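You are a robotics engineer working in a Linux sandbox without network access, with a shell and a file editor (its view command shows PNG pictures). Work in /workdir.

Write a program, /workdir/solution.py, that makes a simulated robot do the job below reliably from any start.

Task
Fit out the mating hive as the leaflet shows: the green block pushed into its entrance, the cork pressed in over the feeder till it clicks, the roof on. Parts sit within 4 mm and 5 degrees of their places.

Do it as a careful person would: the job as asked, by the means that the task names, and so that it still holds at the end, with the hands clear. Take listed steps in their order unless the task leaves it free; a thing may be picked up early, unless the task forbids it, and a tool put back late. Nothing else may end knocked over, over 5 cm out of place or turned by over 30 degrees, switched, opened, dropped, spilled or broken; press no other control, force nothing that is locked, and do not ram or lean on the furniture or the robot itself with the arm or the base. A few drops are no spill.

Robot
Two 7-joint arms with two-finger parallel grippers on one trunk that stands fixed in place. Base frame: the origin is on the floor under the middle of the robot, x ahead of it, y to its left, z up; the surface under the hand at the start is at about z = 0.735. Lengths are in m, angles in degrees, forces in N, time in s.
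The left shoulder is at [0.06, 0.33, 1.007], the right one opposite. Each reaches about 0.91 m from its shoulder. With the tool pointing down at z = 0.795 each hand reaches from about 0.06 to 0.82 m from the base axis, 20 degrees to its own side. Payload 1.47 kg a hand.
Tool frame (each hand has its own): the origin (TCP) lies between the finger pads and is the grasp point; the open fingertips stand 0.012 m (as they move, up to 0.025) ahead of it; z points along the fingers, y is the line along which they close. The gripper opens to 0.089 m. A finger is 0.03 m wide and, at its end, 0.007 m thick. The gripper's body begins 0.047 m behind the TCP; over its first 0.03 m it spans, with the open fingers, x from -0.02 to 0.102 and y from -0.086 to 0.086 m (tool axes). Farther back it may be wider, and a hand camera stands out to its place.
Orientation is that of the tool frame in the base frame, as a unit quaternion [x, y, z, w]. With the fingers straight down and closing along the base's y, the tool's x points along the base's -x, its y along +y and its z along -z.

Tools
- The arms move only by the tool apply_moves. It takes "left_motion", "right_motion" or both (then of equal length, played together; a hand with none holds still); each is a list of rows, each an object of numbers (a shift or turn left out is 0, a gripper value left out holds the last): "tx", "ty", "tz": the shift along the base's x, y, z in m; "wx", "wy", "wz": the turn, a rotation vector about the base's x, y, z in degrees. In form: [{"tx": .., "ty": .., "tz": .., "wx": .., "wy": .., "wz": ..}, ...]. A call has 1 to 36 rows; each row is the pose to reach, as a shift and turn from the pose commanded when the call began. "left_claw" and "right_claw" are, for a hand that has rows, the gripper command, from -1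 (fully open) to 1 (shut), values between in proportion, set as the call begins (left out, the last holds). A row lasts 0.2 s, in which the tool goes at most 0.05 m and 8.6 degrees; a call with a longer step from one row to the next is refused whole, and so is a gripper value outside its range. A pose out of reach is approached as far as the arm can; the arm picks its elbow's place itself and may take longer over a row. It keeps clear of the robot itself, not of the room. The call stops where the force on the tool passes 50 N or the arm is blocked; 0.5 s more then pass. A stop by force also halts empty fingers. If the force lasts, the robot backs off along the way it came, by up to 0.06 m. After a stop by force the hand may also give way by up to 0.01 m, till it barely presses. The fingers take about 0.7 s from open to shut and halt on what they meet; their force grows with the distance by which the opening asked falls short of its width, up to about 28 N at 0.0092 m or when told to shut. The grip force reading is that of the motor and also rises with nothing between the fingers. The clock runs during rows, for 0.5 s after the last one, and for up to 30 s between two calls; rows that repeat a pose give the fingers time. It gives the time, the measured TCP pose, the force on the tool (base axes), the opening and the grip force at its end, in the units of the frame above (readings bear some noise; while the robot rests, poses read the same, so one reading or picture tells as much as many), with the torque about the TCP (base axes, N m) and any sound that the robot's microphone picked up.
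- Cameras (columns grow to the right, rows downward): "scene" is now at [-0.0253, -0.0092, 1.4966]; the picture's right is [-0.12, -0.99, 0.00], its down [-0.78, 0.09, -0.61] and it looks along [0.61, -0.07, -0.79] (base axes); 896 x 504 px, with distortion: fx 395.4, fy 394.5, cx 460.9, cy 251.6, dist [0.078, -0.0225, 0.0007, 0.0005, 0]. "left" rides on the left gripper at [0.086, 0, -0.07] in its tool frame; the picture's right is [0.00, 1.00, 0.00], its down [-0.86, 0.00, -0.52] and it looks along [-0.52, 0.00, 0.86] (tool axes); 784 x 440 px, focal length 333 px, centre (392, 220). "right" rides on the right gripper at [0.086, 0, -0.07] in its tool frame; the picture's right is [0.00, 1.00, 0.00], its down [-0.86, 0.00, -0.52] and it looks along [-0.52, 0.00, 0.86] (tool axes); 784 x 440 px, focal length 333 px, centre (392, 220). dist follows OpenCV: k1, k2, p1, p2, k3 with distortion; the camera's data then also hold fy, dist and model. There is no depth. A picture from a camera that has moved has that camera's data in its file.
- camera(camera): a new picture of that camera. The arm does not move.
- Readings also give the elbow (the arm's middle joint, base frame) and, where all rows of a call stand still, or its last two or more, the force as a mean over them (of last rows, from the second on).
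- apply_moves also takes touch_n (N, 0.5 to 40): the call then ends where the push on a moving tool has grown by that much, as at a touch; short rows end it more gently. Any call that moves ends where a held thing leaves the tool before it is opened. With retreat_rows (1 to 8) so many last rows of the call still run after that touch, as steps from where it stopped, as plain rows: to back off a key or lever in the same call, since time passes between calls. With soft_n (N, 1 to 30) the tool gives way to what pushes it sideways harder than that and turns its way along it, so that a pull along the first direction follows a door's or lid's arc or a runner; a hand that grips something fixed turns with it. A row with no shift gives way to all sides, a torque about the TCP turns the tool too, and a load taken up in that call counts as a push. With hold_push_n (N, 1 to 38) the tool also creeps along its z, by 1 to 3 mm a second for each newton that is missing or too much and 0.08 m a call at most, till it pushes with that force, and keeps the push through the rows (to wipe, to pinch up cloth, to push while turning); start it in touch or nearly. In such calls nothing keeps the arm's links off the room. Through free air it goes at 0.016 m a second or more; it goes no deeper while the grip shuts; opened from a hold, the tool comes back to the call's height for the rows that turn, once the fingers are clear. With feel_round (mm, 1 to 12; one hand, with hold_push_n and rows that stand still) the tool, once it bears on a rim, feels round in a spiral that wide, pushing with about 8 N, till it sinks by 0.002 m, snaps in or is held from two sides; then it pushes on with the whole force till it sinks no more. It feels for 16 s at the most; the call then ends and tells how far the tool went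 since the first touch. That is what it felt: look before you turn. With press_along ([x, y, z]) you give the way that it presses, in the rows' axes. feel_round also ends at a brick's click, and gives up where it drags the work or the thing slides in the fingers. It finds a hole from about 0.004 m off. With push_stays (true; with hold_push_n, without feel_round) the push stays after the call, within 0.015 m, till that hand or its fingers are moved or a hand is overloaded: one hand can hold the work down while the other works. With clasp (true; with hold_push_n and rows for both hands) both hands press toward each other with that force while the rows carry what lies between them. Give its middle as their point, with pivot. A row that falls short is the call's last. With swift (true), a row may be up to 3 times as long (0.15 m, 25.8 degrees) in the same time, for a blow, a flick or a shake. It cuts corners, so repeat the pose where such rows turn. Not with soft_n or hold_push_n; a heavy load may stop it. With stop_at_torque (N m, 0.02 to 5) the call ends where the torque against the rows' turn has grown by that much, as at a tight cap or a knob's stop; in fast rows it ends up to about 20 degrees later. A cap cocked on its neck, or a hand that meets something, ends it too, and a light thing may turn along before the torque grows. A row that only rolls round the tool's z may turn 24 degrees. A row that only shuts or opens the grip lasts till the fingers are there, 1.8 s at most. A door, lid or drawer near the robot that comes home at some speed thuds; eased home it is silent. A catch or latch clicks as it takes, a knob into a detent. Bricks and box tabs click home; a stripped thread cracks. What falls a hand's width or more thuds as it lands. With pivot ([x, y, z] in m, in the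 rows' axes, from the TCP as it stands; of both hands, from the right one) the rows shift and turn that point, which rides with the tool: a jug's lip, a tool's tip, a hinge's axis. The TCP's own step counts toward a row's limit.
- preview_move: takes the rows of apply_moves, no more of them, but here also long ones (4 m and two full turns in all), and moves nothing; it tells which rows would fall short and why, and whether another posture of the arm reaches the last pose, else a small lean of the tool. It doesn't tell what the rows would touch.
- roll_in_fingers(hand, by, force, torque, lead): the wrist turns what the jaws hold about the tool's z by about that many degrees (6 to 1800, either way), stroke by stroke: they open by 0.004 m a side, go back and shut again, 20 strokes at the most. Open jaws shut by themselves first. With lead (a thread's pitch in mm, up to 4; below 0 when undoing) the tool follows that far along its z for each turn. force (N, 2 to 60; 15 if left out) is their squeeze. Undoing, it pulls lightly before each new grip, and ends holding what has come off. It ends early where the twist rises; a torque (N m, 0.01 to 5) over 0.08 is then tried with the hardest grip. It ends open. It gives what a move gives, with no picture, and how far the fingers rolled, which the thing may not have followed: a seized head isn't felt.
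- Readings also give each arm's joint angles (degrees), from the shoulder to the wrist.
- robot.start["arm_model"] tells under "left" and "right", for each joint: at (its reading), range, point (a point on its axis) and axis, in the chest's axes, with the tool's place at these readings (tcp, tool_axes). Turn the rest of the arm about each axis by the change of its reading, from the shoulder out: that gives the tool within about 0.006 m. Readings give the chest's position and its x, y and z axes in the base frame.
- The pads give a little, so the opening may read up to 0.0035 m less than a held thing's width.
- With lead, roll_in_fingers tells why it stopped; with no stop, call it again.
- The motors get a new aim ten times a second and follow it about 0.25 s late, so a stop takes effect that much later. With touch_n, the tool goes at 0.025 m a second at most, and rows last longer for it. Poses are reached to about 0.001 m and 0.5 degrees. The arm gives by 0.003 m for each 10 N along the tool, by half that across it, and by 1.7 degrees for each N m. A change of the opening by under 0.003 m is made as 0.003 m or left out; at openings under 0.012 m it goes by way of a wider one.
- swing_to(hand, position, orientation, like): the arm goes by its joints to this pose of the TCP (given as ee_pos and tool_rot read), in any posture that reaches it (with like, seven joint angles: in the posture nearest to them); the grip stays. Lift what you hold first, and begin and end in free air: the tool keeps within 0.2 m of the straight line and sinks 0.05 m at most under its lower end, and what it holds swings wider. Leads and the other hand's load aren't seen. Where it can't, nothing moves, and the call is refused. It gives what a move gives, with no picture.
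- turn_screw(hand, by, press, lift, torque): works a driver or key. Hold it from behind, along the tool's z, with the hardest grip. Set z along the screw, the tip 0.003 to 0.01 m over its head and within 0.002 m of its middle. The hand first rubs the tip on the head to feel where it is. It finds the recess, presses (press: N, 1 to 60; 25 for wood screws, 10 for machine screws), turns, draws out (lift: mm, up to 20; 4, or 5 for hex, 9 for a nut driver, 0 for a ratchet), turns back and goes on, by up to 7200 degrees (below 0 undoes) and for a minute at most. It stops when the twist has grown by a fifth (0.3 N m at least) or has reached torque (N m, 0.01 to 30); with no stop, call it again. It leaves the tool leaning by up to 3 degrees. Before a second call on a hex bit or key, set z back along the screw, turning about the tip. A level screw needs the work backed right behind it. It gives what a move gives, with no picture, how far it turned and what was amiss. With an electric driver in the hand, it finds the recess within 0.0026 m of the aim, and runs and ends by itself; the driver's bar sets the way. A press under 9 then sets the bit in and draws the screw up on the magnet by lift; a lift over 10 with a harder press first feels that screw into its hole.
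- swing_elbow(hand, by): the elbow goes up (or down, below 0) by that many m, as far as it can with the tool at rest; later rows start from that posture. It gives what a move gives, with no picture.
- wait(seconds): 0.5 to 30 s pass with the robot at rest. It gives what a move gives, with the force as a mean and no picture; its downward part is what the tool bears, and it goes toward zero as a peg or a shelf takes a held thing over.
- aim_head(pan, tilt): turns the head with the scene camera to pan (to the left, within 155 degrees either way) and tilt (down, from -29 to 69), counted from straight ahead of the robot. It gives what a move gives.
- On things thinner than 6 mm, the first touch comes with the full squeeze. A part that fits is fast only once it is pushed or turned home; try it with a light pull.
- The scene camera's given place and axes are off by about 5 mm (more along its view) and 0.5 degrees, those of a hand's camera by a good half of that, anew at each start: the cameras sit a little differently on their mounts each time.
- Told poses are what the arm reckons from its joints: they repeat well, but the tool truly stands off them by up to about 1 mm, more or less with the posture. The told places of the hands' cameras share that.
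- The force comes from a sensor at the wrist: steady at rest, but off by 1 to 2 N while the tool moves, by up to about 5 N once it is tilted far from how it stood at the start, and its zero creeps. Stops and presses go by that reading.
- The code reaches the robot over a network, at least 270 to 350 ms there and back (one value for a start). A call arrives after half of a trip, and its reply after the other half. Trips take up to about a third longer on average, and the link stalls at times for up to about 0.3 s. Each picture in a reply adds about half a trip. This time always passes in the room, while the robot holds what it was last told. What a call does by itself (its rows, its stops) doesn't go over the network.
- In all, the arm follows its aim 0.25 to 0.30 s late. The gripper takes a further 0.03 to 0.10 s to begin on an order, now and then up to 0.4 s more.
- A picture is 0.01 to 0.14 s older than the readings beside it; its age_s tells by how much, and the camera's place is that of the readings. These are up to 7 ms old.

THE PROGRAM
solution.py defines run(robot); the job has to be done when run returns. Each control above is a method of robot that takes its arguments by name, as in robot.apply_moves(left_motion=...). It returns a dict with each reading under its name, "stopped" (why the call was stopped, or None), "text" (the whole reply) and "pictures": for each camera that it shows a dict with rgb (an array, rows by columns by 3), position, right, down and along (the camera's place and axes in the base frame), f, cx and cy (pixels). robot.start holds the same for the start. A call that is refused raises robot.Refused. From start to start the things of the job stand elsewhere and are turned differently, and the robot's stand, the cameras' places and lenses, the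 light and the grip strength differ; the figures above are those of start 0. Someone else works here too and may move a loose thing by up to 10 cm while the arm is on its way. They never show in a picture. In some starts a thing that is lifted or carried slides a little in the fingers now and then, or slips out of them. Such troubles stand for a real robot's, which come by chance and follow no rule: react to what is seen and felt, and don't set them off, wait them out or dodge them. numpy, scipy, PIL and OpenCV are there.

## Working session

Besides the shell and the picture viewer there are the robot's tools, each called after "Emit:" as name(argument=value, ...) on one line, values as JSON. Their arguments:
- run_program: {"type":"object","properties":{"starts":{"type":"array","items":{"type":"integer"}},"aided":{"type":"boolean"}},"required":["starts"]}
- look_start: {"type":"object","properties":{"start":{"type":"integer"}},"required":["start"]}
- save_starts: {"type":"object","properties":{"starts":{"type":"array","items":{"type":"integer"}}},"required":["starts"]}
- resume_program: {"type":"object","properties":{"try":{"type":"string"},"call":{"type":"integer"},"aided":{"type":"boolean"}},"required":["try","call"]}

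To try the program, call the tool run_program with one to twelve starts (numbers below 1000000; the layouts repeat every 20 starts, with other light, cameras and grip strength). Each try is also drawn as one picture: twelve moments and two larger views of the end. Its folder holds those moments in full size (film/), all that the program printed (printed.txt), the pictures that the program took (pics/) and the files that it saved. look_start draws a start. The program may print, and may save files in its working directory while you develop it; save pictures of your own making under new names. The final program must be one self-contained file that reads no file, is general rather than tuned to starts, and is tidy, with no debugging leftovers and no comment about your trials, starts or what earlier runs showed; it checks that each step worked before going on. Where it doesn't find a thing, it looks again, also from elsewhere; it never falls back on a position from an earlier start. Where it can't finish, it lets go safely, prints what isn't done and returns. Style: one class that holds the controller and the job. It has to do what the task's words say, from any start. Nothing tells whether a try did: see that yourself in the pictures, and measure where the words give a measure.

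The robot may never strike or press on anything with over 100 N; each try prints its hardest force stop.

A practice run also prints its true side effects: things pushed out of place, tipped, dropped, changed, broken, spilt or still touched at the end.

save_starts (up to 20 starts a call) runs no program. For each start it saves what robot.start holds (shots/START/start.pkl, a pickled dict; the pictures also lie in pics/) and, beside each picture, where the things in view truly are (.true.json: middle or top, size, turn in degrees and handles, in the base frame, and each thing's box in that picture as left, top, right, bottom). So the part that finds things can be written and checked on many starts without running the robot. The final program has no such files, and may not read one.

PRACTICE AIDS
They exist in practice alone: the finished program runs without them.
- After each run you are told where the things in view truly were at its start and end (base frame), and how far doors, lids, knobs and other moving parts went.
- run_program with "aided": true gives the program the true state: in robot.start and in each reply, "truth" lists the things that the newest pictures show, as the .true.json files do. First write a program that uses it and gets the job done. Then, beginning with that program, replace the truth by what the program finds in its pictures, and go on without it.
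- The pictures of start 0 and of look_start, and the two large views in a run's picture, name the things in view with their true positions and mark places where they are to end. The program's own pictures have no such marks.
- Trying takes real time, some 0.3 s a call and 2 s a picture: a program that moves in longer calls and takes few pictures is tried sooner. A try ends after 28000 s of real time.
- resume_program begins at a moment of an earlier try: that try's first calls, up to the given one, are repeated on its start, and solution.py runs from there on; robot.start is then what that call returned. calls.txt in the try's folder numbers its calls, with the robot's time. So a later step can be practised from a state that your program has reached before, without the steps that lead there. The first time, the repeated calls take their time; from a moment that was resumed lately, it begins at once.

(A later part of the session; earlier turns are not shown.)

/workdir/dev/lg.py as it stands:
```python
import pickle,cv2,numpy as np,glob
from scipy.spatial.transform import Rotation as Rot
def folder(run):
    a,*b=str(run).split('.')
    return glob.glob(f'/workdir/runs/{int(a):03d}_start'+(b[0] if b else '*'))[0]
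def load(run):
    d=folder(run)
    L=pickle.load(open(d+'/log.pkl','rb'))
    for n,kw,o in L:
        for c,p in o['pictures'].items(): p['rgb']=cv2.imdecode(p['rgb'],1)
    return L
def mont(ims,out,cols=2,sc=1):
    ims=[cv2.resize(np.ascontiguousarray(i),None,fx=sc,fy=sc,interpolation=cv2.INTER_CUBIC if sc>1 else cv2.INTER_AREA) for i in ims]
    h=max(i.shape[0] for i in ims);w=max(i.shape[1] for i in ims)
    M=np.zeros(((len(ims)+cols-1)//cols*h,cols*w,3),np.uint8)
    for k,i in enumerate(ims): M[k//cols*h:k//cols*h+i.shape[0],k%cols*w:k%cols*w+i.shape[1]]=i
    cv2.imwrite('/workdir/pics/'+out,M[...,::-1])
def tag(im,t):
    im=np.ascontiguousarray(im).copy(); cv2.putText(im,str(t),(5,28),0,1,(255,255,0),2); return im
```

```bash
cd /workdir/dev; sed -n 331,842p src/50_job.py | head -280
```

```text
                        self.calibrate(hand, views[hand.side])
            for thing in sought:
                self.locate(thing, views["left"] + views["right"])
            for thing in sought:
                if thing.pose is None and thing.last is not None and thing.seats:
                    self.hunt(thing, views["left"] + views["right"])
            sought = [thing for thing in sought if thing.pose is None]
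            if not sought:
                break
        if self.leaflet.pose is None:
            self.locate_leaflet([scene] + views["left"] + views["right"])
        if first:
            self.ground = ConvexHull(np.vstack([carried(t.pose, t.shape.corners)[:, :2] for t in self.obstacles()]))

    def locate_leaflet(self, views):
        rough = find_leaflet(views)
        if rough is not None:
            sheet = unknown(rough, (15, 15, 0.1, 0.1, 0.1, 3))
            adjust([sheet], [(self.past_things(view), self.leaflet.shape, [inv(view.pose), sheet]) for view in views],
                   (14, 8, 4))
            self.leaflet.pose = sheet.pose

    def locate(self, thing, views):
        """Finds a thing where it was, or standing elsewhere. One that no view could show keeps its pose."""
        result = None
        if thing.pose is not None:
            result = best_of([r for r in (self.confirm(view, thing) for view in views) if r and r.share > 0.5])
            shown = max(colour_match(self.past_things(view, thing), thing.shape, thing.pose)[1] for view in views)
            if not result and shown < 0.3:
                return
        if not result and not thing.fallen:
            result = best_of([r for r in (self.search(view, thing) for view in views) if r])
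        if result:
            self.put(thing, result.pose)
        elif thing.pose is not None:
            self.lose(thing, "", thing.fallen)

    def hunt(self, part, overviews):
        """Finds a part that may lie anyhow, from close by at the likeliest places."""
        overviews = [self.past_things(view) for view in overviews]
        close, far = ([pose(carried(where, part.shape.middle)) for where in tumbled_poses(overviews, part.shape, part.last, r)]
                      for r in (200, 900))
        for place in distinct(close[:1] + [pose(part.last)] + far, 70, 1)[:4]:
            point = np.r_[place[:2, 3], TABLE + 50]
            hand = min(self.hands, key=lambda h: norm(point - SHOULDERS[h.side]) + 1000 * bool(h.holds))
            tools = self.vantages(hand, point)
            if not tools:
                continue
            self.park(self.other(hand))
            views = []
            for roll in (-90, 0, 90):
                self.travel(hand, min(tools, key=lambda t: abs(twist(hand.side, t) - roll) + lean(t)), OPEN)
                views.append(self.look(hand.side))
            part.pose = self.pin_down(part, views, point)
            if part.pose is not None:
                return

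    def pin_down(self, part, views, point):
        """The pose near a point, in any attitude, that several close views bear out for a part; or None."""
        for base in (self.hive, self.rack):
            result = base.pose is not None and best_of([r for r in (self.confirm(view, base) for view in views) if r])
            if result and near(result.pose, base.pose, 6, 3):
                self.put(base, result.pose)
        views = [self.past_things(view) for view in views]
        seats = [self.hive.pose @ seat for seat in part.seats[:1] if self.hive.pose is not None]
        starts = tumbled_poses(views, part.shape, point, 140) + seats + [slot for _, slot in self.free_slots(part)]

        def merit(result):
            return result.count * result.share * result.colour

        results = [match(views, part.shape, start, ANYHOW, (14, 8, 4, 2)) for start in starts]
        for result in sorted(results, key=merit)[-2:]:
            middle = pose(part.shape.middle)
            results += [match(views, part.shape, result.pose @ middle @ pose(turn=turn) @ inv(middle), ANYHOW)
                        for turn in 180 * np.eye(3)]
        best = max(results, key=merit, default=None)
        if not (best and best.share > 0.45 and best.colour > 0.55 and best.count > 60):
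            return None
        return slots_right_way(views, part.shape, best.pose) if part.name == "excluder" else best.pose

    # ---- planning

    @staticmethod
    def spare_room(tool, opening, obstacles):
        """The room that the hand has to spare in this pose; below 0 it is too near something."""
        spare = 8.0
        for points, margin in ((finger_shape(round(opening)).points, 0.8), (wrist_points(), 4)):
            points = carried(tool, points)
            spare = min([spare, points[:, 2].min() - TABLE - margin]
                        + [room(points, t.shape, t.pose, 14) - margin for t in obstacles])
            if spare < 0:
                break
        return spare

    def effort(self, hand, tools, top, opening, obstacles):
        """The cost of working in these tool poses after coming down from `top`; infinite where it can't be done."""
        snags = sum(any(near(snag, tool, 20, 12) for tool in tools) for snag in self.snags)
        cost, spare = max(strain(hand.side, tool) for tool in tools + [top]) + (0, 4, np.inf)[min(snags, 2)], np.inf
        for tool in tools:
            if cost == np.inf or spare < 0:
                return np.inf
            spare = min(spare, self.spare_room(tool, opening, obstacles))
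        return cost + 2 / (1 + spare) if spare >= 0 else np.inf

    def pick_cost(self, hand, thing, where, grip):
        """The cost of taking a thing at `where`, or of setting it down there."""
        tool = where @ grip.tool
        if strain(hand.side, tool) == np.inf:
            return np.inf
        around = self.obstacles(thing) + [Record(shape=self.whole(thing), pose=where)]
        top = self.cruising(approach(tool, grip), thing, grip.tool)
        return (tool[2, 1] / 0.3) ** 2 + self.effort(hand, [tool, approach(tool, grip)], top, grip.opening, around)

    def seat_cost(self, hand, part, seat, grip):
        where = self.hive.pose @ seat
        before = where @ shifted(y=-22) if part.name == "block" else raised(where, 25)
        if (grip.slanted or strain(hand.side, where @ grip.tool) == np.inf
                or self.crowded(part.shape, before, 4, part, self.hive)):
            return np.inf
        top = self.cruising(before @ grip.tool, part, grip.tool)
        return self.effort(hand, [where @ grip.tool, before @ grip.tool], top, grip.width + 5, self.obstacles(part))

    def crowded(self, shape, where, margin, *but):
        points = carried(where, shape.points)
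        return any(room(points, t.shape, t.pose) < margin or room(carried(t.pose, t.shape.corners), shape, where) < 0
                   for t in self.obstacles(*but))

    def on_ground(self, points, margin):
        """Whether the points lie on the part of the table that the things stood on."""
        return np.max(points[:, :2] @ self.ground.equations[:, :2].T + self.ground.equations[:, 2]) < margin

    def picks(self, thing):
        """The ways to take a thing as it lies, the best first."""
        holder = self.holder(thing)
        if holder:
            return [Record(hand=holder, grip=changed(holder.grip, tool=holder.grasp), cost=0.0)]
        found = [Record(hand=hand, grip=grip, cost=grip.cost + self.pick_cost(hand, thing, thing.pose, grip))
                 for hand, grip in product(self.hands, thing.grips + thing.rescue * thing.fallen)]
        return sorted((pick for pick in found if pick.cost < np.inf), key=lambda pick: pick.cost)

    def direct_plan(self, part, picks):
        """The best of the picks with which the part can go into the hive, with its seat; or None."""
        best = None
        for pick, seat in product(picks, part.seats):
            if best and pick.cost > best.cost - 0.5:
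                break
            cost = pick.cost + self.seat_cost(pick.hand, part, seat, pick.grip)
            if cost < (best.cost if best else np.inf):
                best = Record(thing=part, hand=pick.hand, grip=pick.grip, seat=seat, spot=None, cost=cost)
        return best

    def free_slots(self, part):
        """The empty places for a frame or the excluder in the rack and in the hive, as (base, pose)."""
        places = [(base, place) for name in RACK_PLACES if name[:5] == part.name[:5]
                  for base, place in ((self.rack, RACK_PLACES[name]), (self.hive, self.things[name].seats[0]))]
        return [(base, base.pose @ place) for base, place in places if base.pose is not None
                and not any(near(base.pose @ place, t.pose, 15, 181) for t in self.obstacles(part))]

    def free_spots(self, part, rest):
        """Where a part can be set down: in an empty slot or, turned as `rest`, on the open table."""
        yield from [(base, slot @ turned(z=turn)) for base, slot in self.free_slots(part) for turn in part.turns]
        if part.name == "excluder":
            return
        corners = carried(rest, part.shape.corners - part.shape.middle)
        rest = raised(rest, TABLE - corners[:, 2].min()) @ pose(-part.shape.middle)
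        reach = make_shape([("table", drum(norm(corners[:, :2], axis=1).max(), (TABLE + 5, TABLE + 60)))], 10)
        places = [shifted(*p) for p in pixel_grid(self.ground.min_bound, self.ground.max_bound, 25).reshape(-1, 2)]
        places = [p for p in places if self.on_ground(carried(p, reach.corners), 20)
                  and not self.crowded(reach, p, 15, part)]
        places.sort(key=lambda p: norm((p - self.hive.pose)[:2, 3]) + norm(p[:2, 3] - (400, 0)))
        yield from [(None, p @ turned(z=yaw) @ rest) for p in places[:48:3] for yaw in range(0, 360, 45)]

    def parking_plans(self, part, picks, rest=np.eye(4)):
        """For each free spot, the best of the picks with which the part can be set down there."""
        picks = [pick for pick in picks if lean(rest @ pick.grip.tool) < MOST_LEAN][:20]
        for base, spot in self.free_spots(part, rest) if picks else []:
            risk = 4 * (part.name in RACK_PLACES and not base)
            plans = [Record(thing=part, hand=p.hand, grip=p.grip, base=base, spot=spot,
                            cost=p.cost + risk + self.pick_cost(p.hand, part, spot, p.grip))
                     for p in picks if not (base and p.grip.slanted)]
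            yield from [plan for plan in sorted(plans, key=lambda plan: plan.cost)[:1] if plan.cost < np.inf]

    def relay_plan(self, part, picks, onward, rest=np.eye(4)):
        """How to set a part down, turned as `rest`, where one of the onward picks can take it over; or None."""
        onward = [pick for pick in onward if lean(rest @ pick.grip.tool) < MOST_LEAN]
        options = []
        for plan in self.parking_plans(part, picks, rest) if onward else []:
            plan.cost += min(p.cost + self.pick_cost(p.hand, part, plan.spot, p.grip) for p in onward)
            if plan.cost < np.inf:
                options.append(plan)
            if len(options) == 10:
                break
        return min(options, key=lambda plan: plan.cost, default=None)

    def all_picks(self, grips):
        return [Record(hand=hand, grip=grip, cost=grip.cost) for hand, grip in product(self.hands, grips)]

    def part_plan(self, part):
        """How to bring a part into the hive, or else to a spot from which it can go there; or None."""
        picks = self.picks(part)
        onward = (self.direct_plan(part, [pick]) for pick in self.all_picks(part.grips))
        return self.direct_plan(part, picks) or self.relay_plan(part, picks, filter(None, onward))

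    def righting_plan(self, part):
        """How to stand a held or fallen part upright on the table, if need be by way of its side; or None."""
        picks = self.picks(part)
        onward = self.all_picks(grip for grip in part.rescue if lean(grip.tool) < MOST_LEAN)
        by_side = (self.relay_plan(part, picks, onward, rest) for rest in SIDES)
        return next(self.parking_plans(part, picks), None) or next(filter(None, by_side), None)

    def room_plan(self, part):
        """The least slide of the hive after which the part can be fitted, or None."""
        here, picks = self.hive.pose, self.picks(self.hive)
        moves = product(range(-125, 126, 25), range(-125, 126, 25), (0, 14, -14, 28, -28, 45, -45, 65, -65, 90, -90))
        for x, y, turn in sorted(moves, key=lambda m: np.hypot(m[0] / 45, m[1] / 45) ** 2 + (m[2] / 28) ** 2)[1:]:
            way = [between(here, spun(shifted(x, y) @ here, turn), share) for share in (1, 0.8, 0.6, 0.4, 0.2)]
            if (not self.on_ground(carried(way[0], self.hive.shape.corners), 20)
                    or any(self.crowded(self.hive.shape, p, 8 if p is way[0] else 2, self.hive) for p in way)):
                continue
            able = (p for p in picks if all(self.pick_cost(p.hand, self.hive, w, p.grip) < np.inf for w in way))
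            pick = next(able, None)
            if pick and all(self.fits_with_hive_at(part, where) for where in way[:2]):
                return Record(thing=self.hive, hand=pick.hand, grip=pick.grip, base=None, spot=way[0], cost=pick.cost)
        return None

    def fits_with_hive_at(self, part, where):
        here = self.hive.pose
        self.put(self.hive, where)
        plan = self.part_plan(part)
        self.put(self.hive, here)
        return bool(plan)

    def plan(self, part):
        """The next move for a part: into the hive, to a better spot, out of the hand, or of the hive itself."""
        missing = [t.name for t in (self.hive, self.rack, part) if t.pose is None]
        if missing:
            raise Setback(f"the {missing[0]} can't be found")
        plan = self.part_plan(part)
        if not plan and (self.holder(part) or part.fallen):
            plan = self.righting_plan(part)
        if not plan and not self.holder(part):
            plan = self.room_plan(part)
        if not plan:
            raise Setback(f"there is no room to fit the {part.name}")
        return plan

    # ---- handling

    def take(self, hand, thing, grip):
        """Looks at a thing from above and, unless it lies otherwise than planned, closes the fingers on it."""
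        planned = thing.pose
        self.observe(self.look_at(hand, thing, planned @ grip.tool), thing)
        if len(thing.turns) > 2:
            thing.pose = thing.pose @ turned(z=yaw_of(inv(thing.pose) @ planned))
        if not near(thing.pose, planned, 6, 4):
            return False
        goal = thing.pose @ grip.tool
        entry = approach(goal, grip)
        self.travel(hand, entry if norm((entry - goal)[:2, 3]) > 1 else self.above(hand, goal), grip.opening)
        if not self.sink(hand, goal, step=2.0 if grip.slanted else 5.0) and not near(hand.pose, goal, 2.5, 3):
            self.move(hand, [raised(entry, max(0, hand.pose[2, 3] - goal[2, 3]))], step=10)
            raise self.snag(goal, f"the fingers met something on their way to the {thing.name}")
        self.set_fingers(hand, 0)
        if not max(grip.width - 5, 0.6) < hand.opening < grip.width + 3:
            self.set_fingers(hand, grip.opening)
            self.move(hand, [entry], step=10)
            raise self.lose(thing, f"the fingers missed the {thing.name}", thing.fallen or bool(thing.base))
        off = inv(goal) @ hand.pose
        hand.holds, hand.grip = thing, grip
        hand.grasp = grip.tool @ pose(off[:3, 3] * (1, 0, 1), turn_of(off) * (0, 1, 0))
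        thing.base, thing.fallen = None, False
        if thing.name == "block" and near(thing.pose, self.hive.pose @ thing.seats[0], 20, 20):
            self.nudge(hand, -22 * self.hive.pose[:3, 1], step=2)
        return True

    def let_go(self, hand):
        hand.holds = None
        self.set_fingers(hand, hand.grip.width + 5)
        self.move(hand, [approach(pose(hand.offset) @ hand.aim, hand.grip)], step=8)
        self.rise(hand)
```

```bash
cd /workdir/dev; sed -n 611,842p src/50_job.py; cat drv.py rec.py
```

```text
    def peeking(self, hand, tool):
        """A pose beside this one from which the camera sees past the held part."""
        part = hand.holds
        sides = [self.above(hand, tool @ shifted(y=way * part.aside)) for way in (-1, 1)]
        return min(sides, key=lambda side: strain(hand.side, side) + norm(side[:2, 3] - SHOULDERS[hand.side][:2]) / 100
                   + 9 * self.crowded(part.shape, side @ inv(hand.grasp), 12, part))

    def line_up(self, hand, base, place):
        """Brings the held part above a place in the hive or the rack, checking both by sight."""
        for _ in range(3):
            goal = self.above(hand, base.pose @ place @ hand.grasp)
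            self.travel(hand, self.peeking(hand, goal) if hand.holds.aside else goal)
            view = self.look(hand.side)
            self.observe_held(view, hand)
            self.observe(view, base)
            if near(goal, self.above(hand, base.pose @ place @ hand.grasp), 10, 4):
                return
            if base is self.hive and self.seat_cost(hand, hand.holds, place, self.picks(hand.holds)[0].grip) == np.inf:
                break
        raise Setback(f"the {hand.holds.name} can't be lined up")

    def look_again(self, hand, base):
        """Renews the poses of the held part and its goal from close by, as far as they show."""
        view = self.look(hand.side)
        self.observe_held(view, hand)
        result = self.confirm(view, base)
        if result and near(result.pose, base.pose, 6, 3):
            self.put(base, result.pose)

    def lower_into(self, hand, base, place):
        """Lowers the held part till it rests in its place, feeling about for the way in."""
        part = hand.holds
        depth = RIM - place[2, 3] - part.shape.low[2]
        for offset in FEELING:
            self.line_up(hand, base, place)
            self.travel(hand, self.above(hand, base.pose @ place @ hand.grasp))
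            if part.name.startswith("frame") and self.sink(hand, base.pose @ raised(place, 32) @ hand.grasp):
                self.look_again(hand, base)
            goal = base.pose @ shifted(*offset) @ place @ hand.grasp
            self.move(hand, [raised(goal, hand.pose[2, 3] - goal[2, 3])], step=10)
            touched = not self.sink(hand, raised(goal, -5), 3.5, 3.5)
            if touched and hand.pose[2, 3] - goal[2, 3] < np.clip(depth / 2, 4, 8):
                return self.let_go(hand)
        raise self.snag(goal, f"the {part.name} doesn't go into its place", 2)

    def slide_block(self, hand, seat):
        """Sets the block on the landing board and slides its tongue into the entrance."""
        before = shifted(y=-22) @ seat
        self.line_up(hand, self.hive, seat)
        self.travel(hand, self.hive.pose @ raised(before, 6) @ hand.grasp)
        self.look_again(hand, self.hive)
        self.move(hand, [self.hive.pose @ raised(before, 4) @ hand.grasp], step=3)
        if self.sink(hand, self.hive.pose @ raised(before, -6) @ hand.grasp, 2, 1.2):
            raise Setback("the block doesn't come to rest on the landing board")
        self.nudge(hand, 23 * self.hive.pose[:3, 1] + (0, 0, 0.3), step=2)
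        self.let_go(hand)

    def push_block(self, hand, seat):
        """Pushes the block home from behind with shut fingers."""
        block = self.things["block"]
        gap = (seat - inv(self.hive.pose) @ block.pose)[1, 3]
        back = pose(-(gap + 8) * self.hive.pose[:3, 1])
        ends = [self.hive.pose @ seat @ grip.tool for grip in grips((0, -33, 17), 0, 0, 0, (-8, -16, -22, 15, 30))]
        costs = [apart(end, hand.pose)[1] / 30
                 + self.effort(hand, [end, back @ end], self.cruising(back @ end), 0, self.obstacles(block)) for end in ends]
        if min(costs) == np.inf:
            raise Setback("there is no room behind the block")
        end = ends[np.argmin(costs)]
        self.travel(hand, back @ end, 0)
        self.move(hand, [end], step=1.5)
        self.nudge(hand, -6 * self.hive.pose[:3, 1], step=3)
        block.pose = self.hive.pose @ seat

    def press_cork(self, hand, seat):
        """Presses the cork down with shut fingers, harder and harder till it clicks."""
        top = self.hive.pose @ seat @ shifted(z=24)
        tools = [top @ turned(z=yaw) @ DOWN @ turned(y=tilt) @ shifted(x=12 * np.sign(tilt), z=-fingertip(0))
                 for yaw in range(0, 360, 30) for tilt in (0, 12, 24)]
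        tool = min(tools, key=lambda t: lean(t) / 6 + apart(t, hand.pose)[1] / 90
                   + self.effort(hand, [raised(t, 6)], raised(t, 60), 0, self.obstacles()))
        self.travel(hand, raised(tool, 25), 0)
        rest = hand.force
        if self.sink(hand, raised(tool, -6), 3, 2):
            raise Setback("the cork isn't in the hole")
        pressing = True
        while pressing and not self.clicked and norm(hand.force - rest) < 47 and hand.pose[2, 3] > tool[2, 3] - 12:
            pressing = self.nudge(hand, (0, 0, -1.5 if norm(hand.force - rest) > 32 else -4), step=2)
        self.nudge(hand, (0, 0, 50), step=8)

    def inspect(self, hand, part, seat):
        """Looks at a part that has been let go in the hive, and gives its pose there."""
        view = self.look_at(hand, part, raised(hand.pose, -35))
        hive = self.confirm(view, self.hive)
        if hive:
            self.put(self.hive, hive.pose)
        views = [self.past_things(view, part)]
        results = [match(views, part.shape, self.hive.pose @ seat, SEATED, (5, 3, 2, 2)),
                   match(views, part.shape, part.pose, (5, 5, 1, 0.5, 0.5, 2), (16, 8, 4, 2)),
                   match(views, part.shape, part.pose, ANYHOW, (20, 10, 5, 2))]
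        result = next(r for r in results if r.count >= 0.8 * max(r.count for r in results))
        if part.name == "board":
            result = right_way_round(views, part.shape, result)
        if result.share < 0.3:
            raise self.lose(part, f"the {part.name} didn't stay in the hive")
        part.pose = result.pose
        return inv(self.hive.pose) @ part.pose

    def fit_block(self, hand, block, seat):
        self.slide_block(hand, seat)
        place = self.inspect(hand, block, seat)
        for _ in range(3):
            if near(place, seat, 1.8, 3) or abs((place - seat)[0, 3]) > 5:
                break
            self.push_block(hand, seat)
            before, place = place, self.inspect(hand, block, seat)
            if near(place, before, 1.5, 5):
                break
        return place

    def fit_cork(self, hand, cork, seat):
        """Puts the cork into the board's hole and presses it; the click tells that it is home."""
        board = self.things["board"]
        place, self.clicked = board.place @ inv(board.seats[0]) @ seat, False
        self.lower_into(hand, self.hive, place)
        for _ in range(3):
            if not self.clicked and near(self.inspect(hand, cork, place), place, 6, 181):
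                self.press_cork(hand, place)
        if not self.clicked:
            raise self.lose(cork, "the cork doesn't click")
        return place

    def fit(self, hand, seat):
        """Puts the held part into its seat and checks that it sits there."""
        part = hand.holds
        if part.name == "block":
            place = self.fit_block(hand, part, seat)
        elif part.name == "cork":
            place = seat = self.fit_cork(hand, part, seat)
        else:
            self.lower_into(hand, self.hive, seat)
            place = self.inspect(hand, part, seat)
        if not near(place, seat, 3.5, 4):
            raise self.lose(part, f"the {part.name} doesn't sit right")
        part.base, part.place, part.fitted = self.hive, place, True

    def set_down(self, hand, base, spot):
        """Sets the held part down on the table or in a slot, or slides the held hive."""
        thing = hand.holds
        if thing is self.hive:
            self.move(hand, [spot @ hand.grasp], step=8)
            self.let_go(hand)
            self.observe(self.look_at(hand, thing, hand.pose), thing)
        elif base:
            place = inv(base.pose) @ spot
            self.lower_into(hand, base, place)
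            thing.base, thing.place = base, place
            self.follow()
        else:
            self.travel(hand, self.above(hand, spot @ hand.grasp))
            self.observe_held(self.look(hand.side), hand)
            goal = spot @ hand.grasp
            self.travel(hand, self.above(hand, goal))
            if self.sink(hand, raised(goal, 8), 3):
                self.sink(hand, raised(goal, -5), 1.5, 1.5)
            if not near(hand.pose, goal, 7, 5):
                raise self.snag(goal, f"the {thing.name} can't be set down there", 2)
            self.let_go(hand)
            thing.pose, thing.fallen = spot, slant(spot) > 10 or thing.name in RACK_PLACES

    def carry_out(self, plan):
        self.park(self.other(plan.hand))
        if plan.hand.elbow_roll > 60 and not plan.hand.holds:
            self.park(plan.hand)
        if plan.hand.holds or self.take(plan.hand, plan.thing, plan.grip):
            if plan.spot is None:
                self.fit(plan.hand, plan.seat)
            else:
                self.set_down(plan.hand, plan.base, plan.spot)

    def install(self, part):
        """Works on a part till it is fitted; after a setback it looks over the table and plans anew."""
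        self.snags, setbacks, unsure = [], 0, self.ground is None
        for _ in range(24):
            try:
                if unsure:
                    self.survey()
                unsure = False
                self.carry_out(self.plan(part))
            except (Setback, self.robot.Refused):
                setbacks, unsure = setbacks + 1, True
                if setbacks == 8:
                    raise
            if part.fitted:
                return
        raise Setback(f"the {part.name} can't be brought to the hive")

    def order_notches(self):
        """Gives the notches farthest from the rack to the first frames, so the nearer stay free to pass them on."""
        frames = [part for part in self.parts if part.name.startswith("frame")]
        seats = sorted((f.seats for f in frames), key=lambda s: -apart(self.hive.pose @ s[0], self.rack.pose)[0])
        for frame, frame_seats in zip(frames, seats):
            frame.seats = frame_seats

    def clear_off(self, hand):
        """Sets down what a hand still holds, if need be right where it is, and takes the hand away."""
        with suppress(Setback, self.robot.Refused):
            if hand.holds and hand.holds.seats and self.hive.pose is not None:
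                for plan in islice(self.parking_plans(hand.holds, self.picks(hand.holds)), 1):
                    self.set_down(hand, plan.base, plan.spot)
        with suppress(Setback, self.robot.Refused):
            if hand.holds:
                self.sink(hand, raised(hand.pose, TABLE - hand.pose[2, 3]))
                self.let_go(hand)
        with suppress(Setback, self.robot.Refused):
            self.park(hand)

    def run(self):
        try:
            for part in self.parts:
                if part.name == "frame 1":
                    self.order_notches()
                if not part.fitted:
                    self.install(part)
        except (Setback, self.robot.Refused) as setback:
            print(f"Stopped: {setback}. Not fitted: {', '.join(p.name for p in self.parts if not p.fitted)}.")
        for hand in sorted(self.hands, key=lambda hand: not hand.holds):
            self.clear_off(hand)


def run(robot):
    HiveFitter(robot).run()

_S=Setback
class Setback(RuntimeError):
    def __init__(s,m):
        super().__init__(m); m and say('!! SETBACK',len(_R.log)-1,m)
class Dev(HiveFitter):
    def n(s): return f'{len(s.robot.log)-1} t{s.robot.t:.0f}'
    def survey(s,*a,**k):
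        t0=_tm.process_time();super().survey(*a,**k)
        say(s.n(),'survey cpu %.0f'%(_tm.process_time()-t0),'; '.join(f'{t.name} {versus(s.robot,t)}' for t in s.things.values() if not t.base))
    def plan(s,part):
        t0=_tm.process_time();p=super().plan(part)
        say(s.n(),'PLAN',part.name,':',p.thing.name,p.hand.side,'lean %.0f cost %.1f'%(lean(p.grip.tool),p.cost),'' if p.spot is None else 'to '+six(p.spot),'cpu %.0f'%(_tm.process_time()-t0))
        return p
    def confirm(s,view,thing):
        r=super().confirm(view,thing);s.robot.last=r;return r
    def observe(s,view,thing):
        old=thing.pose;super().observe(view,thing);r=s.robot.last
        say('  ',s.n(),'obs',thing.name,'moved %.1f %.1f'%apart(old,thing.pose),'SEARCHED' if not r else 'sh %.2f col %.2f n %d'%(r.share,r.colour,r.count),versus(s.robot,thing))
    def observe_held(s,view,hand):
        old=hand.grasp;super().observe_held(view,hand)
        say('  ',s.n(),'held',six(inv(hand.grasp)@old),'w%.1f'%hand.opening,versus(s.robot,hand.holds))
    def pin_down(s,part,views,point):
        t0=_tm.process_time();p=super().pin_down(part,views,point)
        say('  ',s.n(),'PIN',part.name,point,None if p is None else six(p)+' slant %.0f '%slant(p)+versus(s.robot,changed(part,pose=p)),'cpu %.0f'%(_tm.process_time()-t0));return p
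    def take(s,hand,thing,grip):
        r=super().take(hand,thing,grip);say('  ',s.n(),'took' if r else 'REPLAN','w%.1f'%hand.opening,hand.force);return r
    def let_go(s,hand):
        say('  ',s.n(),'let go at',six(inv(s.hive.pose)@hand.holds.pose) if s.hive.pose is not None else '',hand.force);super().let_go(hand)
    def inspect(s,hand,part,*a):
        p=super().inspect(hand,part,*a);say('  ',s.n(),'inspect',six(p),versus(s.robot,part),'| hive',versus(s.robot,s.hive));return p
def run(robot):
    global _R
    np.set_printoptions(suppress=True, linewidth=170,precision=1)
    _R=robot=Rec(robot)
    try:
        J=globals().get('Drop',Dev)(robot)
        if 'SNAP' in globals(): restore(J,SNAP); J.take_in(robot.start)
        robot.job=J
        if 'SNAP' in globals(): J.parts=J.parts
        J.run(); say(J.n(),'END' if all(p.fitted for p in J.parts) else 'GAVE UP')
    except Exception:
        say(_tb.format_exc()[-900:]); print('failed')
    finally: robot.save()

import pickle as _pk, time as _tm, traceback as _tb
_out=open('dev.txt','w')
def say(*a):
    print(*a,file=_out,flush=True)
class Rec:
    """dev only: logs every call and reply"""
    def __init__(s,robot):
        s._r=robot; s.start=robot.start; s.Refused=robot.Refused; s.log=[('start',{},s._slim(robot.start))]; s.job=None; s.snaps={}; s.truth=robot.start.get('truth'); s.t=0
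    def _slim(s,o):
        d=dict(o); d['pictures']={c:{k:(v if k!='rgb' else cv2.imencode('.png',v)[1]) for k,v in p.items()} for c,p in o.get('pictures',{}).items()}
        return d
    def snap(s):
        J=s.job
        if J: s.snaps[len(s.log)-1]=_pk.dumps(dict(things={n:{k:(v.name if k=='base' and v else v) for k,v in vars(t).items() if k not in('shape','grips','rescue','turns','solids')} for n,t in J.things.items()},
            hands=[{k:(v.name if k=='holds' and v else v) for k,v in vars(h).items()} for h in J.hands],
            rest={k:v for k,v in vars(J).items() if k not in('robot','things','hands','hive','rack','leaflet','parts','reply') and not callable(v)}))
    def __getattr__(s,n):
        f=getattr(s._r,n)
        def g(**kw):
            s.snap()
            try: o=f(**kw)
            except s.Refused as e:
                say('   REFUSED',len(s.log),n,str(e)[:150])
                s.log.append((n,kw,{'refused':str(e),'pictures':{}})); raise
            if o.get('truth'): s.truth=o['truth']
            s.t=o.get('time_s',s.t)
            if o.get('heard'): say('   HEARD',len(s.log),o['heard'])
            if o.get('stopped') and 'as much as was asked' not in str(o['stopped']): say('   STOP',len(s.log),str(o['stopped'])[:150])
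            s.log.append((n,kw,s._slim(o))); return o
        return g
    def save(s): _pk.dump(s.log,open('log.pkl','wb')); _pk.dump(s.snaps,open('snaps.pkl','wb'))
def restore(J,blob):
    import base64,zlib
    d=_pk.loads(zlib.decompress(base64.b64decode(blob)) if blob[:1]!=b'\x80' else blob)
    for n,t in d['things'].items():
        vars(J.things[n]).update(t)
        if t['base']: J.things[n].base=J.things[t['base']]
    for h,v in zip(J.hands,d['hands']):
        vars(h).update(v); h.holds=J.things[h.holds] if h.holds else None
    vars(J).update(d['rest'])
_NAMES={'hive':'hive box','excluder':'queen excluder','feeder':'feeder tub','block':'entrance block','board':'crown board','roof':'hive roof','cork':'cork','leaflet':'hive leaflet','frame':'wax frame'}
def versus(R,t):
    """error of a believed pose against the truth"""
    if t.pose is None: return 'None'
    if not R.truth: return ''
    T=R.truth['things'] if isinstance(R.truth,dict) else R.truth
    T=[x for x in T if x['name']==_NAMES.get(t.name.split()[0])]
    if not T: return 'no truth'
    c=carried(t.pose,t.shape.middle)
    x=min(T,key=lambda x:norm(np.array(x['centre'])*1000-c));d=c-np.array(x['centre'])*1000
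    m=360/len(t.turns)
    return 'err %.1f %.1f %.1f yaw %.1f tilt %s'%(*d,(yaw_of(t.pose)-x['yaw']+m/2)%m-m/2,x['tilt'])
def six(T): return '[%.1f %.1f %.1f | %.1f %.1f %.1f]'%(*T[:3,3],*turn_of(T))
```

```bash
cd /workdir/dev; cat ed.py calls.py near.py; cat rs.py; cat kin.py; ls /workdir/runs | tail -20
```

```text
def sub(p,a,b):
    s=open(p).read();assert s.count(a)==1,(s.count(a),a);open(p,'w').write(s.replace(a,b))
def between(p,a,b,new):
    s=open(p).read();i=s.index(a);j=s.index(b,i);open(p,'w').write(s[:i]+new+s[j:])
G,SH,VI,RE,J=['src/%s.py'%n for n in('10_geometry','20_shapes','30_vision','40_reach','50_job')]
import sys
from lg import *
np.set_printoptions(suppress=True,linewidth=200,precision=1)
L=load(sys.argv[1]);a=int(sys.argv[2]) if len(sys.argv)>2 else 0;b=int(sys.argv[3]) if len(sys.argv)>3 else 9999
for k,(n,kw,o) in enumerate(L):
    if not a<=k<=b: continue
    s=f'{k} {n} '
    side=None
    for key,v in kw.items():
        if key.endswith('_motion'): side=key[:-7]; s+=f'{side[0].upper()}x{len(v)} {np.array(list(v[-1].values()))*[1e3,1e3,1e3,1,1,1]} '
        elif key=='hand': side=v
        else: s+=f'{key}={np.round(v,2) if not isinstance(v,str) else v} '
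    if side and f'{side}_ee_pos' in o:
        s+=f"-> t{o['time_s']} {np.array(o[side+'_ee_pos'])*1e3} F{np.array(o[side+'_contact_force'])} w{o[side+'_grip_width']*1e3:.1f}"
        if len(sys.argv)>4: s+=f" J{np.array(o[side+'_joint angles'])}"
    s+=' '+(o.get('refused') or o.get('text','').split('time_s')[0].strip().replace('\n',' '))[:260] if n!='camera' else ''
    print(s)
from rs import *
import sys
run=sys.argv[1];L,S,J=data(run)
for k in map(int,sys.argv[2:]):
  restore(J,S[k]);h=J.hands['right_motion' in L[k][1]]
  print(k,h.pose[:3,3],'lean %.0f head %.0f'%(lean(h.pose),heading(h.pose)),h.force,L[k][2][h.side+'_wrist_torque'],L[k][2][h.side+'_joint angles'])
  for nm,pts in(('fingers',finger_shape(round(h.opening)).points),('wrist',wrist_points())):
    for t in J.obstacles():
      p=carried(h.pose,pts);r=room(p,t.shape,t.pose,25)
      if r<25:
        j=np.argmin([room(q[None],t.shape,t.pose,25) for q in p]);print('  ',nm,t.name,round(r,1),pts[j],carried(inv(t.pose),p[j]))
# replay from snapshots: at(run,k) -> job state just before call k's picture is used, and the view
from lg import *
from tr import *
import pickle
np.set_printoptions(suppress=True,linewidth=200,precision=2)
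_c={}
class Fake:
    def __init__(s,d): s.start=d
def restore(J,blob):
    d=pickle.loads(blob)
    for n,t in d['things'].items():
        vars(J.things[n]).update(t)
        if t['base']: J.things[n].base=J.things[t['base']]
    for h,v in zip(J.hands,d['hands']):
        vars(h).update(v); h.holds=J.things[h.holds] if h.holds else None
    vars(J).update(d['rest'])
def data(run):
    if run not in _c:
        L=load(run);_c.clear();_c[run]=(L,pickle.load(open(folder(run)+'/snaps.pkl','rb')),HiveFitter(Fake(L[0][2])))
    return _c[run]
def at(run,k):
    L,S,J=data(run);restore(J,S[k-1])
    v=None
    for c,p in L[k][2]['pictures'].items():
        v=J.view_of(c,p);v.raw=p['rgb'];v.k=k;v.cam=c;v.truth=L[k][2].get('truth');v.hand=J.hands[c=='right']
    return J,v
def tp(v): return truthposes(v.truth['things'] if isinstance(v.truth,dict) else v.truth)
def overlay(v,items,c=None,half=110,sc=3,found=False):
    """items: (shape,pose,hiders); crop round world point c"""
    u=v.size/2 if c is None else project(v,carried(inv(v.pose),c))
    w,h=(half,half) if np.isscalar(half) else half
    M=np.array([[sc,0,-(u[0]-w)*sc],[0,sc,-(u[1]-h)*sc]],float)
    im=cv2.warpAffine(v.raw,M,(int(2*w*sc),int(2*h*sc)),flags=cv2.INTER_CUBIC)
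    im=np.clip(255*(im/255.)**0.75,0,255).astype(np.uint8)
    for shape,T,hid in items:
        e=expected_edges(changed(v,hiders=hid),shape,inv(v.pose)@T)
        for p in e.pixels:
            q=M@np.r_[p,1];cv2.circle(im,(int(round(q[0])),int(round(q[1]))),1,(255,0,0),-1)
    return tag(im,v.k)
import numpy as np
from scipy.spatial.transform import Rotation as Rot
class Arm:
    def __init__(s,m,chest):
        s.at=np.radians(m['at']); s.lo,s.hi=np.radians(m['range']).T
        s.pt=np.array(m['point'])+chest; s.ax=np.array(m['axis']); s.ax/=np.linalg.norm(s.ax,axis=1)[:,None]
        s.tcp=np.array(m['tcp'])+chest; s.R=np.array(m['tool_axes']).T
        s.K=np.cross(np.eye(3),s.ax[:,None,:]); s.K2=s.K@s.K
    def fk(s,q):
        d=(q-s.at)[:,None,None]; T=np.eye(3)+np.sin(d)*s.K+(1-np.cos(d))*s.K2
        R=np.eye(3);t=np.zeros(3);P=np.empty((7,3));A=np.empty((7,3))
        for i in range(7):
            P[i]=R@s.pt[i]+t;A[i]=R@s.ax[i]; R=R@T[i]; t=P[i]-R@s.pt[i]
        return R@s.tcp+t,R@s.R,P,A
    def ik(s,p,R,q,margin=8,n=60):
        q=q.copy(); m=np.radians(margin)
        for k in range(n):
            t,Q,P,A=s.fk(q)
            e=np.r_[p-t,0.3*Rot.from_matrix(R@Q.T).as_rotvec()]
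            if np.linalg.norm(e)<5e-4:return q
            J=np.vstack([np.cross(A,t-P).T,0.3*A.T])
            dq=J.T@np.linalg.solve(J@J.T+1e-3*np.eye(6),e)
            q=np.clip(q+dq*min(1,0.5/np.abs(dq).max()),s.lo+m,s.hi-m)
        return None
014_start14
014_start15
014_start16
014_start2
014_start3
014_start4
014_start6
014_start8
015_start2
016_start2
017_start0
017_start14
017_start15
017_start6
017_start8
018_start13
018_start17
018_start19
018_start7
018_start9
```

```bash
cd /workdir/dev; cat lg.py st.py drop0.py dropbuild.sh t3.py top.py r.sh
```

```text
import pickle,cv2,numpy as np,glob
from scipy.spatial.transform import Rotation as Rot
def folder(run):
    a,*b=str(run).split('.')
    return glob.glob(f'/workdir/runs/{int(a):03d}_start'+(b[0] if b else '*'))[0]
def load(run):
    d=folder(run)
    L=pickle.load(open(d+'/log.pkl','rb'))
    for n,kw,o in L:
        for c,p in o['pictures'].items(): p['rgb']=cv2.imdecode(p['rgb'],1)
    return L
def mont(ims,out,cols=2,sc=1):
    ims=[cv2.resize(np.ascontiguousarray(i),None,fx=sc,fy=sc,interpolation=cv2.INTER_CUBIC if sc>1 else cv2.INTER_AREA) for i in ims]
    h=max(i.shape[0] for i in ims);w=max(i.shape[1] for i in ims)
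    M=np.zeros(((len(ims)+cols-1)//cols*h,cols*w,3),np.uint8)
    for k,i in enumerate(ims): M[k//cols*h:k//cols*h+i.shape[0],k%cols*w:k%cols*w+i.shape[1]]=i
    cv2.imwrite('/workdir/pics/'+out,M[...,::-1])
def tag(im,t):
    im=np.ascontiguousarray(im).copy(); cv2.putText(im,str(t),(5,28),0,1,(255,255,0),2); return im
# st.py RUN : one line a start with the true end state, plus the setbacks
import sys,glob,re,json
for d in sorted(glob.glob(f'/workdir/runs/{int(sys.argv[1]):03d}_*'),key=lambda d:int(d.split('start')[-1])):
    t=open(d+'/dev.txt').read().splitlines()
    print(d.split('/')[-1],t[-1] if 'END' in t[-1] else 'FAIL '+[l for l in t if l.strip()][-1][:120])
    for l in t:
        if re.search(r'DROPPED|PIN|SETBACK|STOP|REFUSED|SEARCHED|HEARD(?! \d+ snap)|PLAN.*: hive',l): print('    ',l.strip()[:170])

class Drop(Dev):
    """opens the fingers once at a random moment of a carry"""
    def __init__(s,robot):
        super().__init__(robot);s.dropped=[]
        s.rng=np.random.default_rng(SALT+int(np.asarray(robot.start['pictures']['scene']['rgb'],int).sum()%100000) if robot.start.get('pictures') else SALT)
        s.pending=None
    def take(s,hand,thing,grip):
        r=super().take(hand,thing,grip)
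        if r and thing.seats and thing.name not in s.dropped:
            s.dropped.append(thing.name)
            if s.rng.random()<CHANCE.get(thing.name[:5],0): s.pending=s.rng.random()*1.15-0.15
        return r
    def travel(s,hand,goal,opening=None):
        if s.pending is None or not hand.holds: return super().travel(hand,goal,opening)
        share,s.pending=s.pending,None
        s.rise(hand)
        R=s.robot;real=R.apply_moves
        def split(**kw):
            del R.apply_moves
            key=hand.side+'_motion';rows=kw[key];k=max(0,int(share*len(rows)))
            P=[np.eye(4)]+[pose([r[c] for c in('tx','ty','tz')],[r[c] for c in('wx','wy','wz')]) for r in rows]
            if k: real(**{key:rows[:k]})
            rest=[dict(zip(('tx','ty','tz','wx','wy','wz'),np.r_[(p-P[k])[:3,3],turn_of(p@inv(P[k]))].tolist())) for p in P[k+1:k+4]]
            real(**{key:rest,hand.side+'_claw':float(1-2*min(hand.grip.width+12,OPEN)/OPEN)})
            o=dict(real(**{key:[dict(tx=0)]*3,hand.side+'_claw':1.0}));o['stopped']='the held thing left the tool'
            say('   DROPPED',hand.holds.name,'row',k,'of',len(rows));return o
        R.apply_moves=split
        super().travel(hand,goal,opening)
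    def install(s,part):
        try: super().install(part)
        except Setback as e:
            say('!! SETBACK GIVE UP',part.name,e)
            for h in s.hands: s.clear_off(h)
#!/bin/sh
# dropbuild.sh SALT "dict(...)" [RUN CALL]
cd /workdir/dev
{ cat drv.py drop0.py; echo "SALT=$1"; echo "CHANCE=$2"; } > drop.py; ./build.sh drop.py $3 $4
from tr import *
import time,sys
class Fake:
    def __init__(s,d): s.start=d
def job(i):
    d,P=shot(i);J=HiveFitter(Fake(d))
    LF=json.load(open('leaf.json'))
    if str(i) in LF: P.update(truthposes([LF[str(i)]]))
    if 'leaflet' not in P: P['leaflet']=pose((P['rack'][0,3]+235,-150,735),(0,0,-90))
    for k,T in P.items():
        if k[:5] not in('frame','exclu'):J.things[k].pose=T
    J.follow()
    J.ground=ConvexHull(np.vstack([carried(t.pose,t.shape.corners)[:,:2] for t in J.obstacles()]))
    return J
def sim(J):
    line='';t0=time.time()
    for p in J.parts:
        if p.name=='frame 1':J.order_notches()
        for k in range(5):
            try: pl=J.plan(p)
            except Setback as e: line+=p.name+' NONE | ';break
            if pl.thing is J.hive:
                D=pl.spot-J.hive.pose;line+=f'[hive {pl.hand.side[0].upper()} {D[0,3]:.0f},{D[1,3]:.0f},{yaw_of(inv(J.hive.pose)@pl.spot):.0f}] ';J.put(J.hive,pl.spot);continue
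            line+=p.name[:2]+p.name[-1]+f' {pl.hand.side[0].upper()}{"*" if pl.spot is not None else ""}{lean(pl.grip.tool):.0f} {pl.cost:.1f}| '
            if pl.spot is None:break
            p.base=pl.base;p.pose=pl.spot;p.place=pl.base and inv(pl.base.pose)@pl.spot
        p.base,p.place=J.hive,p.seats[0];J.follow()
    return line+'%.0fs'%(time.time()-t0)
if __name__=='__main__':
  for i in map(int,sys.argv[1:]): print(i,sim(job(i)),flush=True)
from t3 import *
def top(J,sc=0.9,extra=()):
    im=np.full((int(800*sc),int(1100*sc),3),255,np.uint8)
    def px(p): return np.c_[(450-p[:,1])*sc,(950-p[:,0])*sc].astype(np.int32)
    cv2.polylines(im,[px(J.ground.points[J.ground.vertices])],True,(200,200,200))
    for t in J.obstacles():
        for c,cs in t.solids:
            cv2.polylines(im,[cv2.convexHull(px(carried(t.pose,cs)))],True,{'blue':(200,0,0),'green':(0,160,0),'yellow':(0,190,190),'red':(0,0,255)}.get(c,(0,0,0)))
    for p in extra: 
        for q in px(p): cv2.circle(im,tuple(map(int,q)),1,(255,0,255))
    return im
if __name__=='__main__':
    ims=[top(job(int(i)),0.7) for i in sys.argv[1:]]
    from lg import mont
    mont([i[...,::-1] for i in ims],'a.png',2)
#!/bin/sh
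cd /workdir/dev; export OMP_NUM_THREADS=1 OPENBLAS_NUM_THREADS=1; rm -f /workdir/pics/a.png; ./build.sh; python3 "$@"
```

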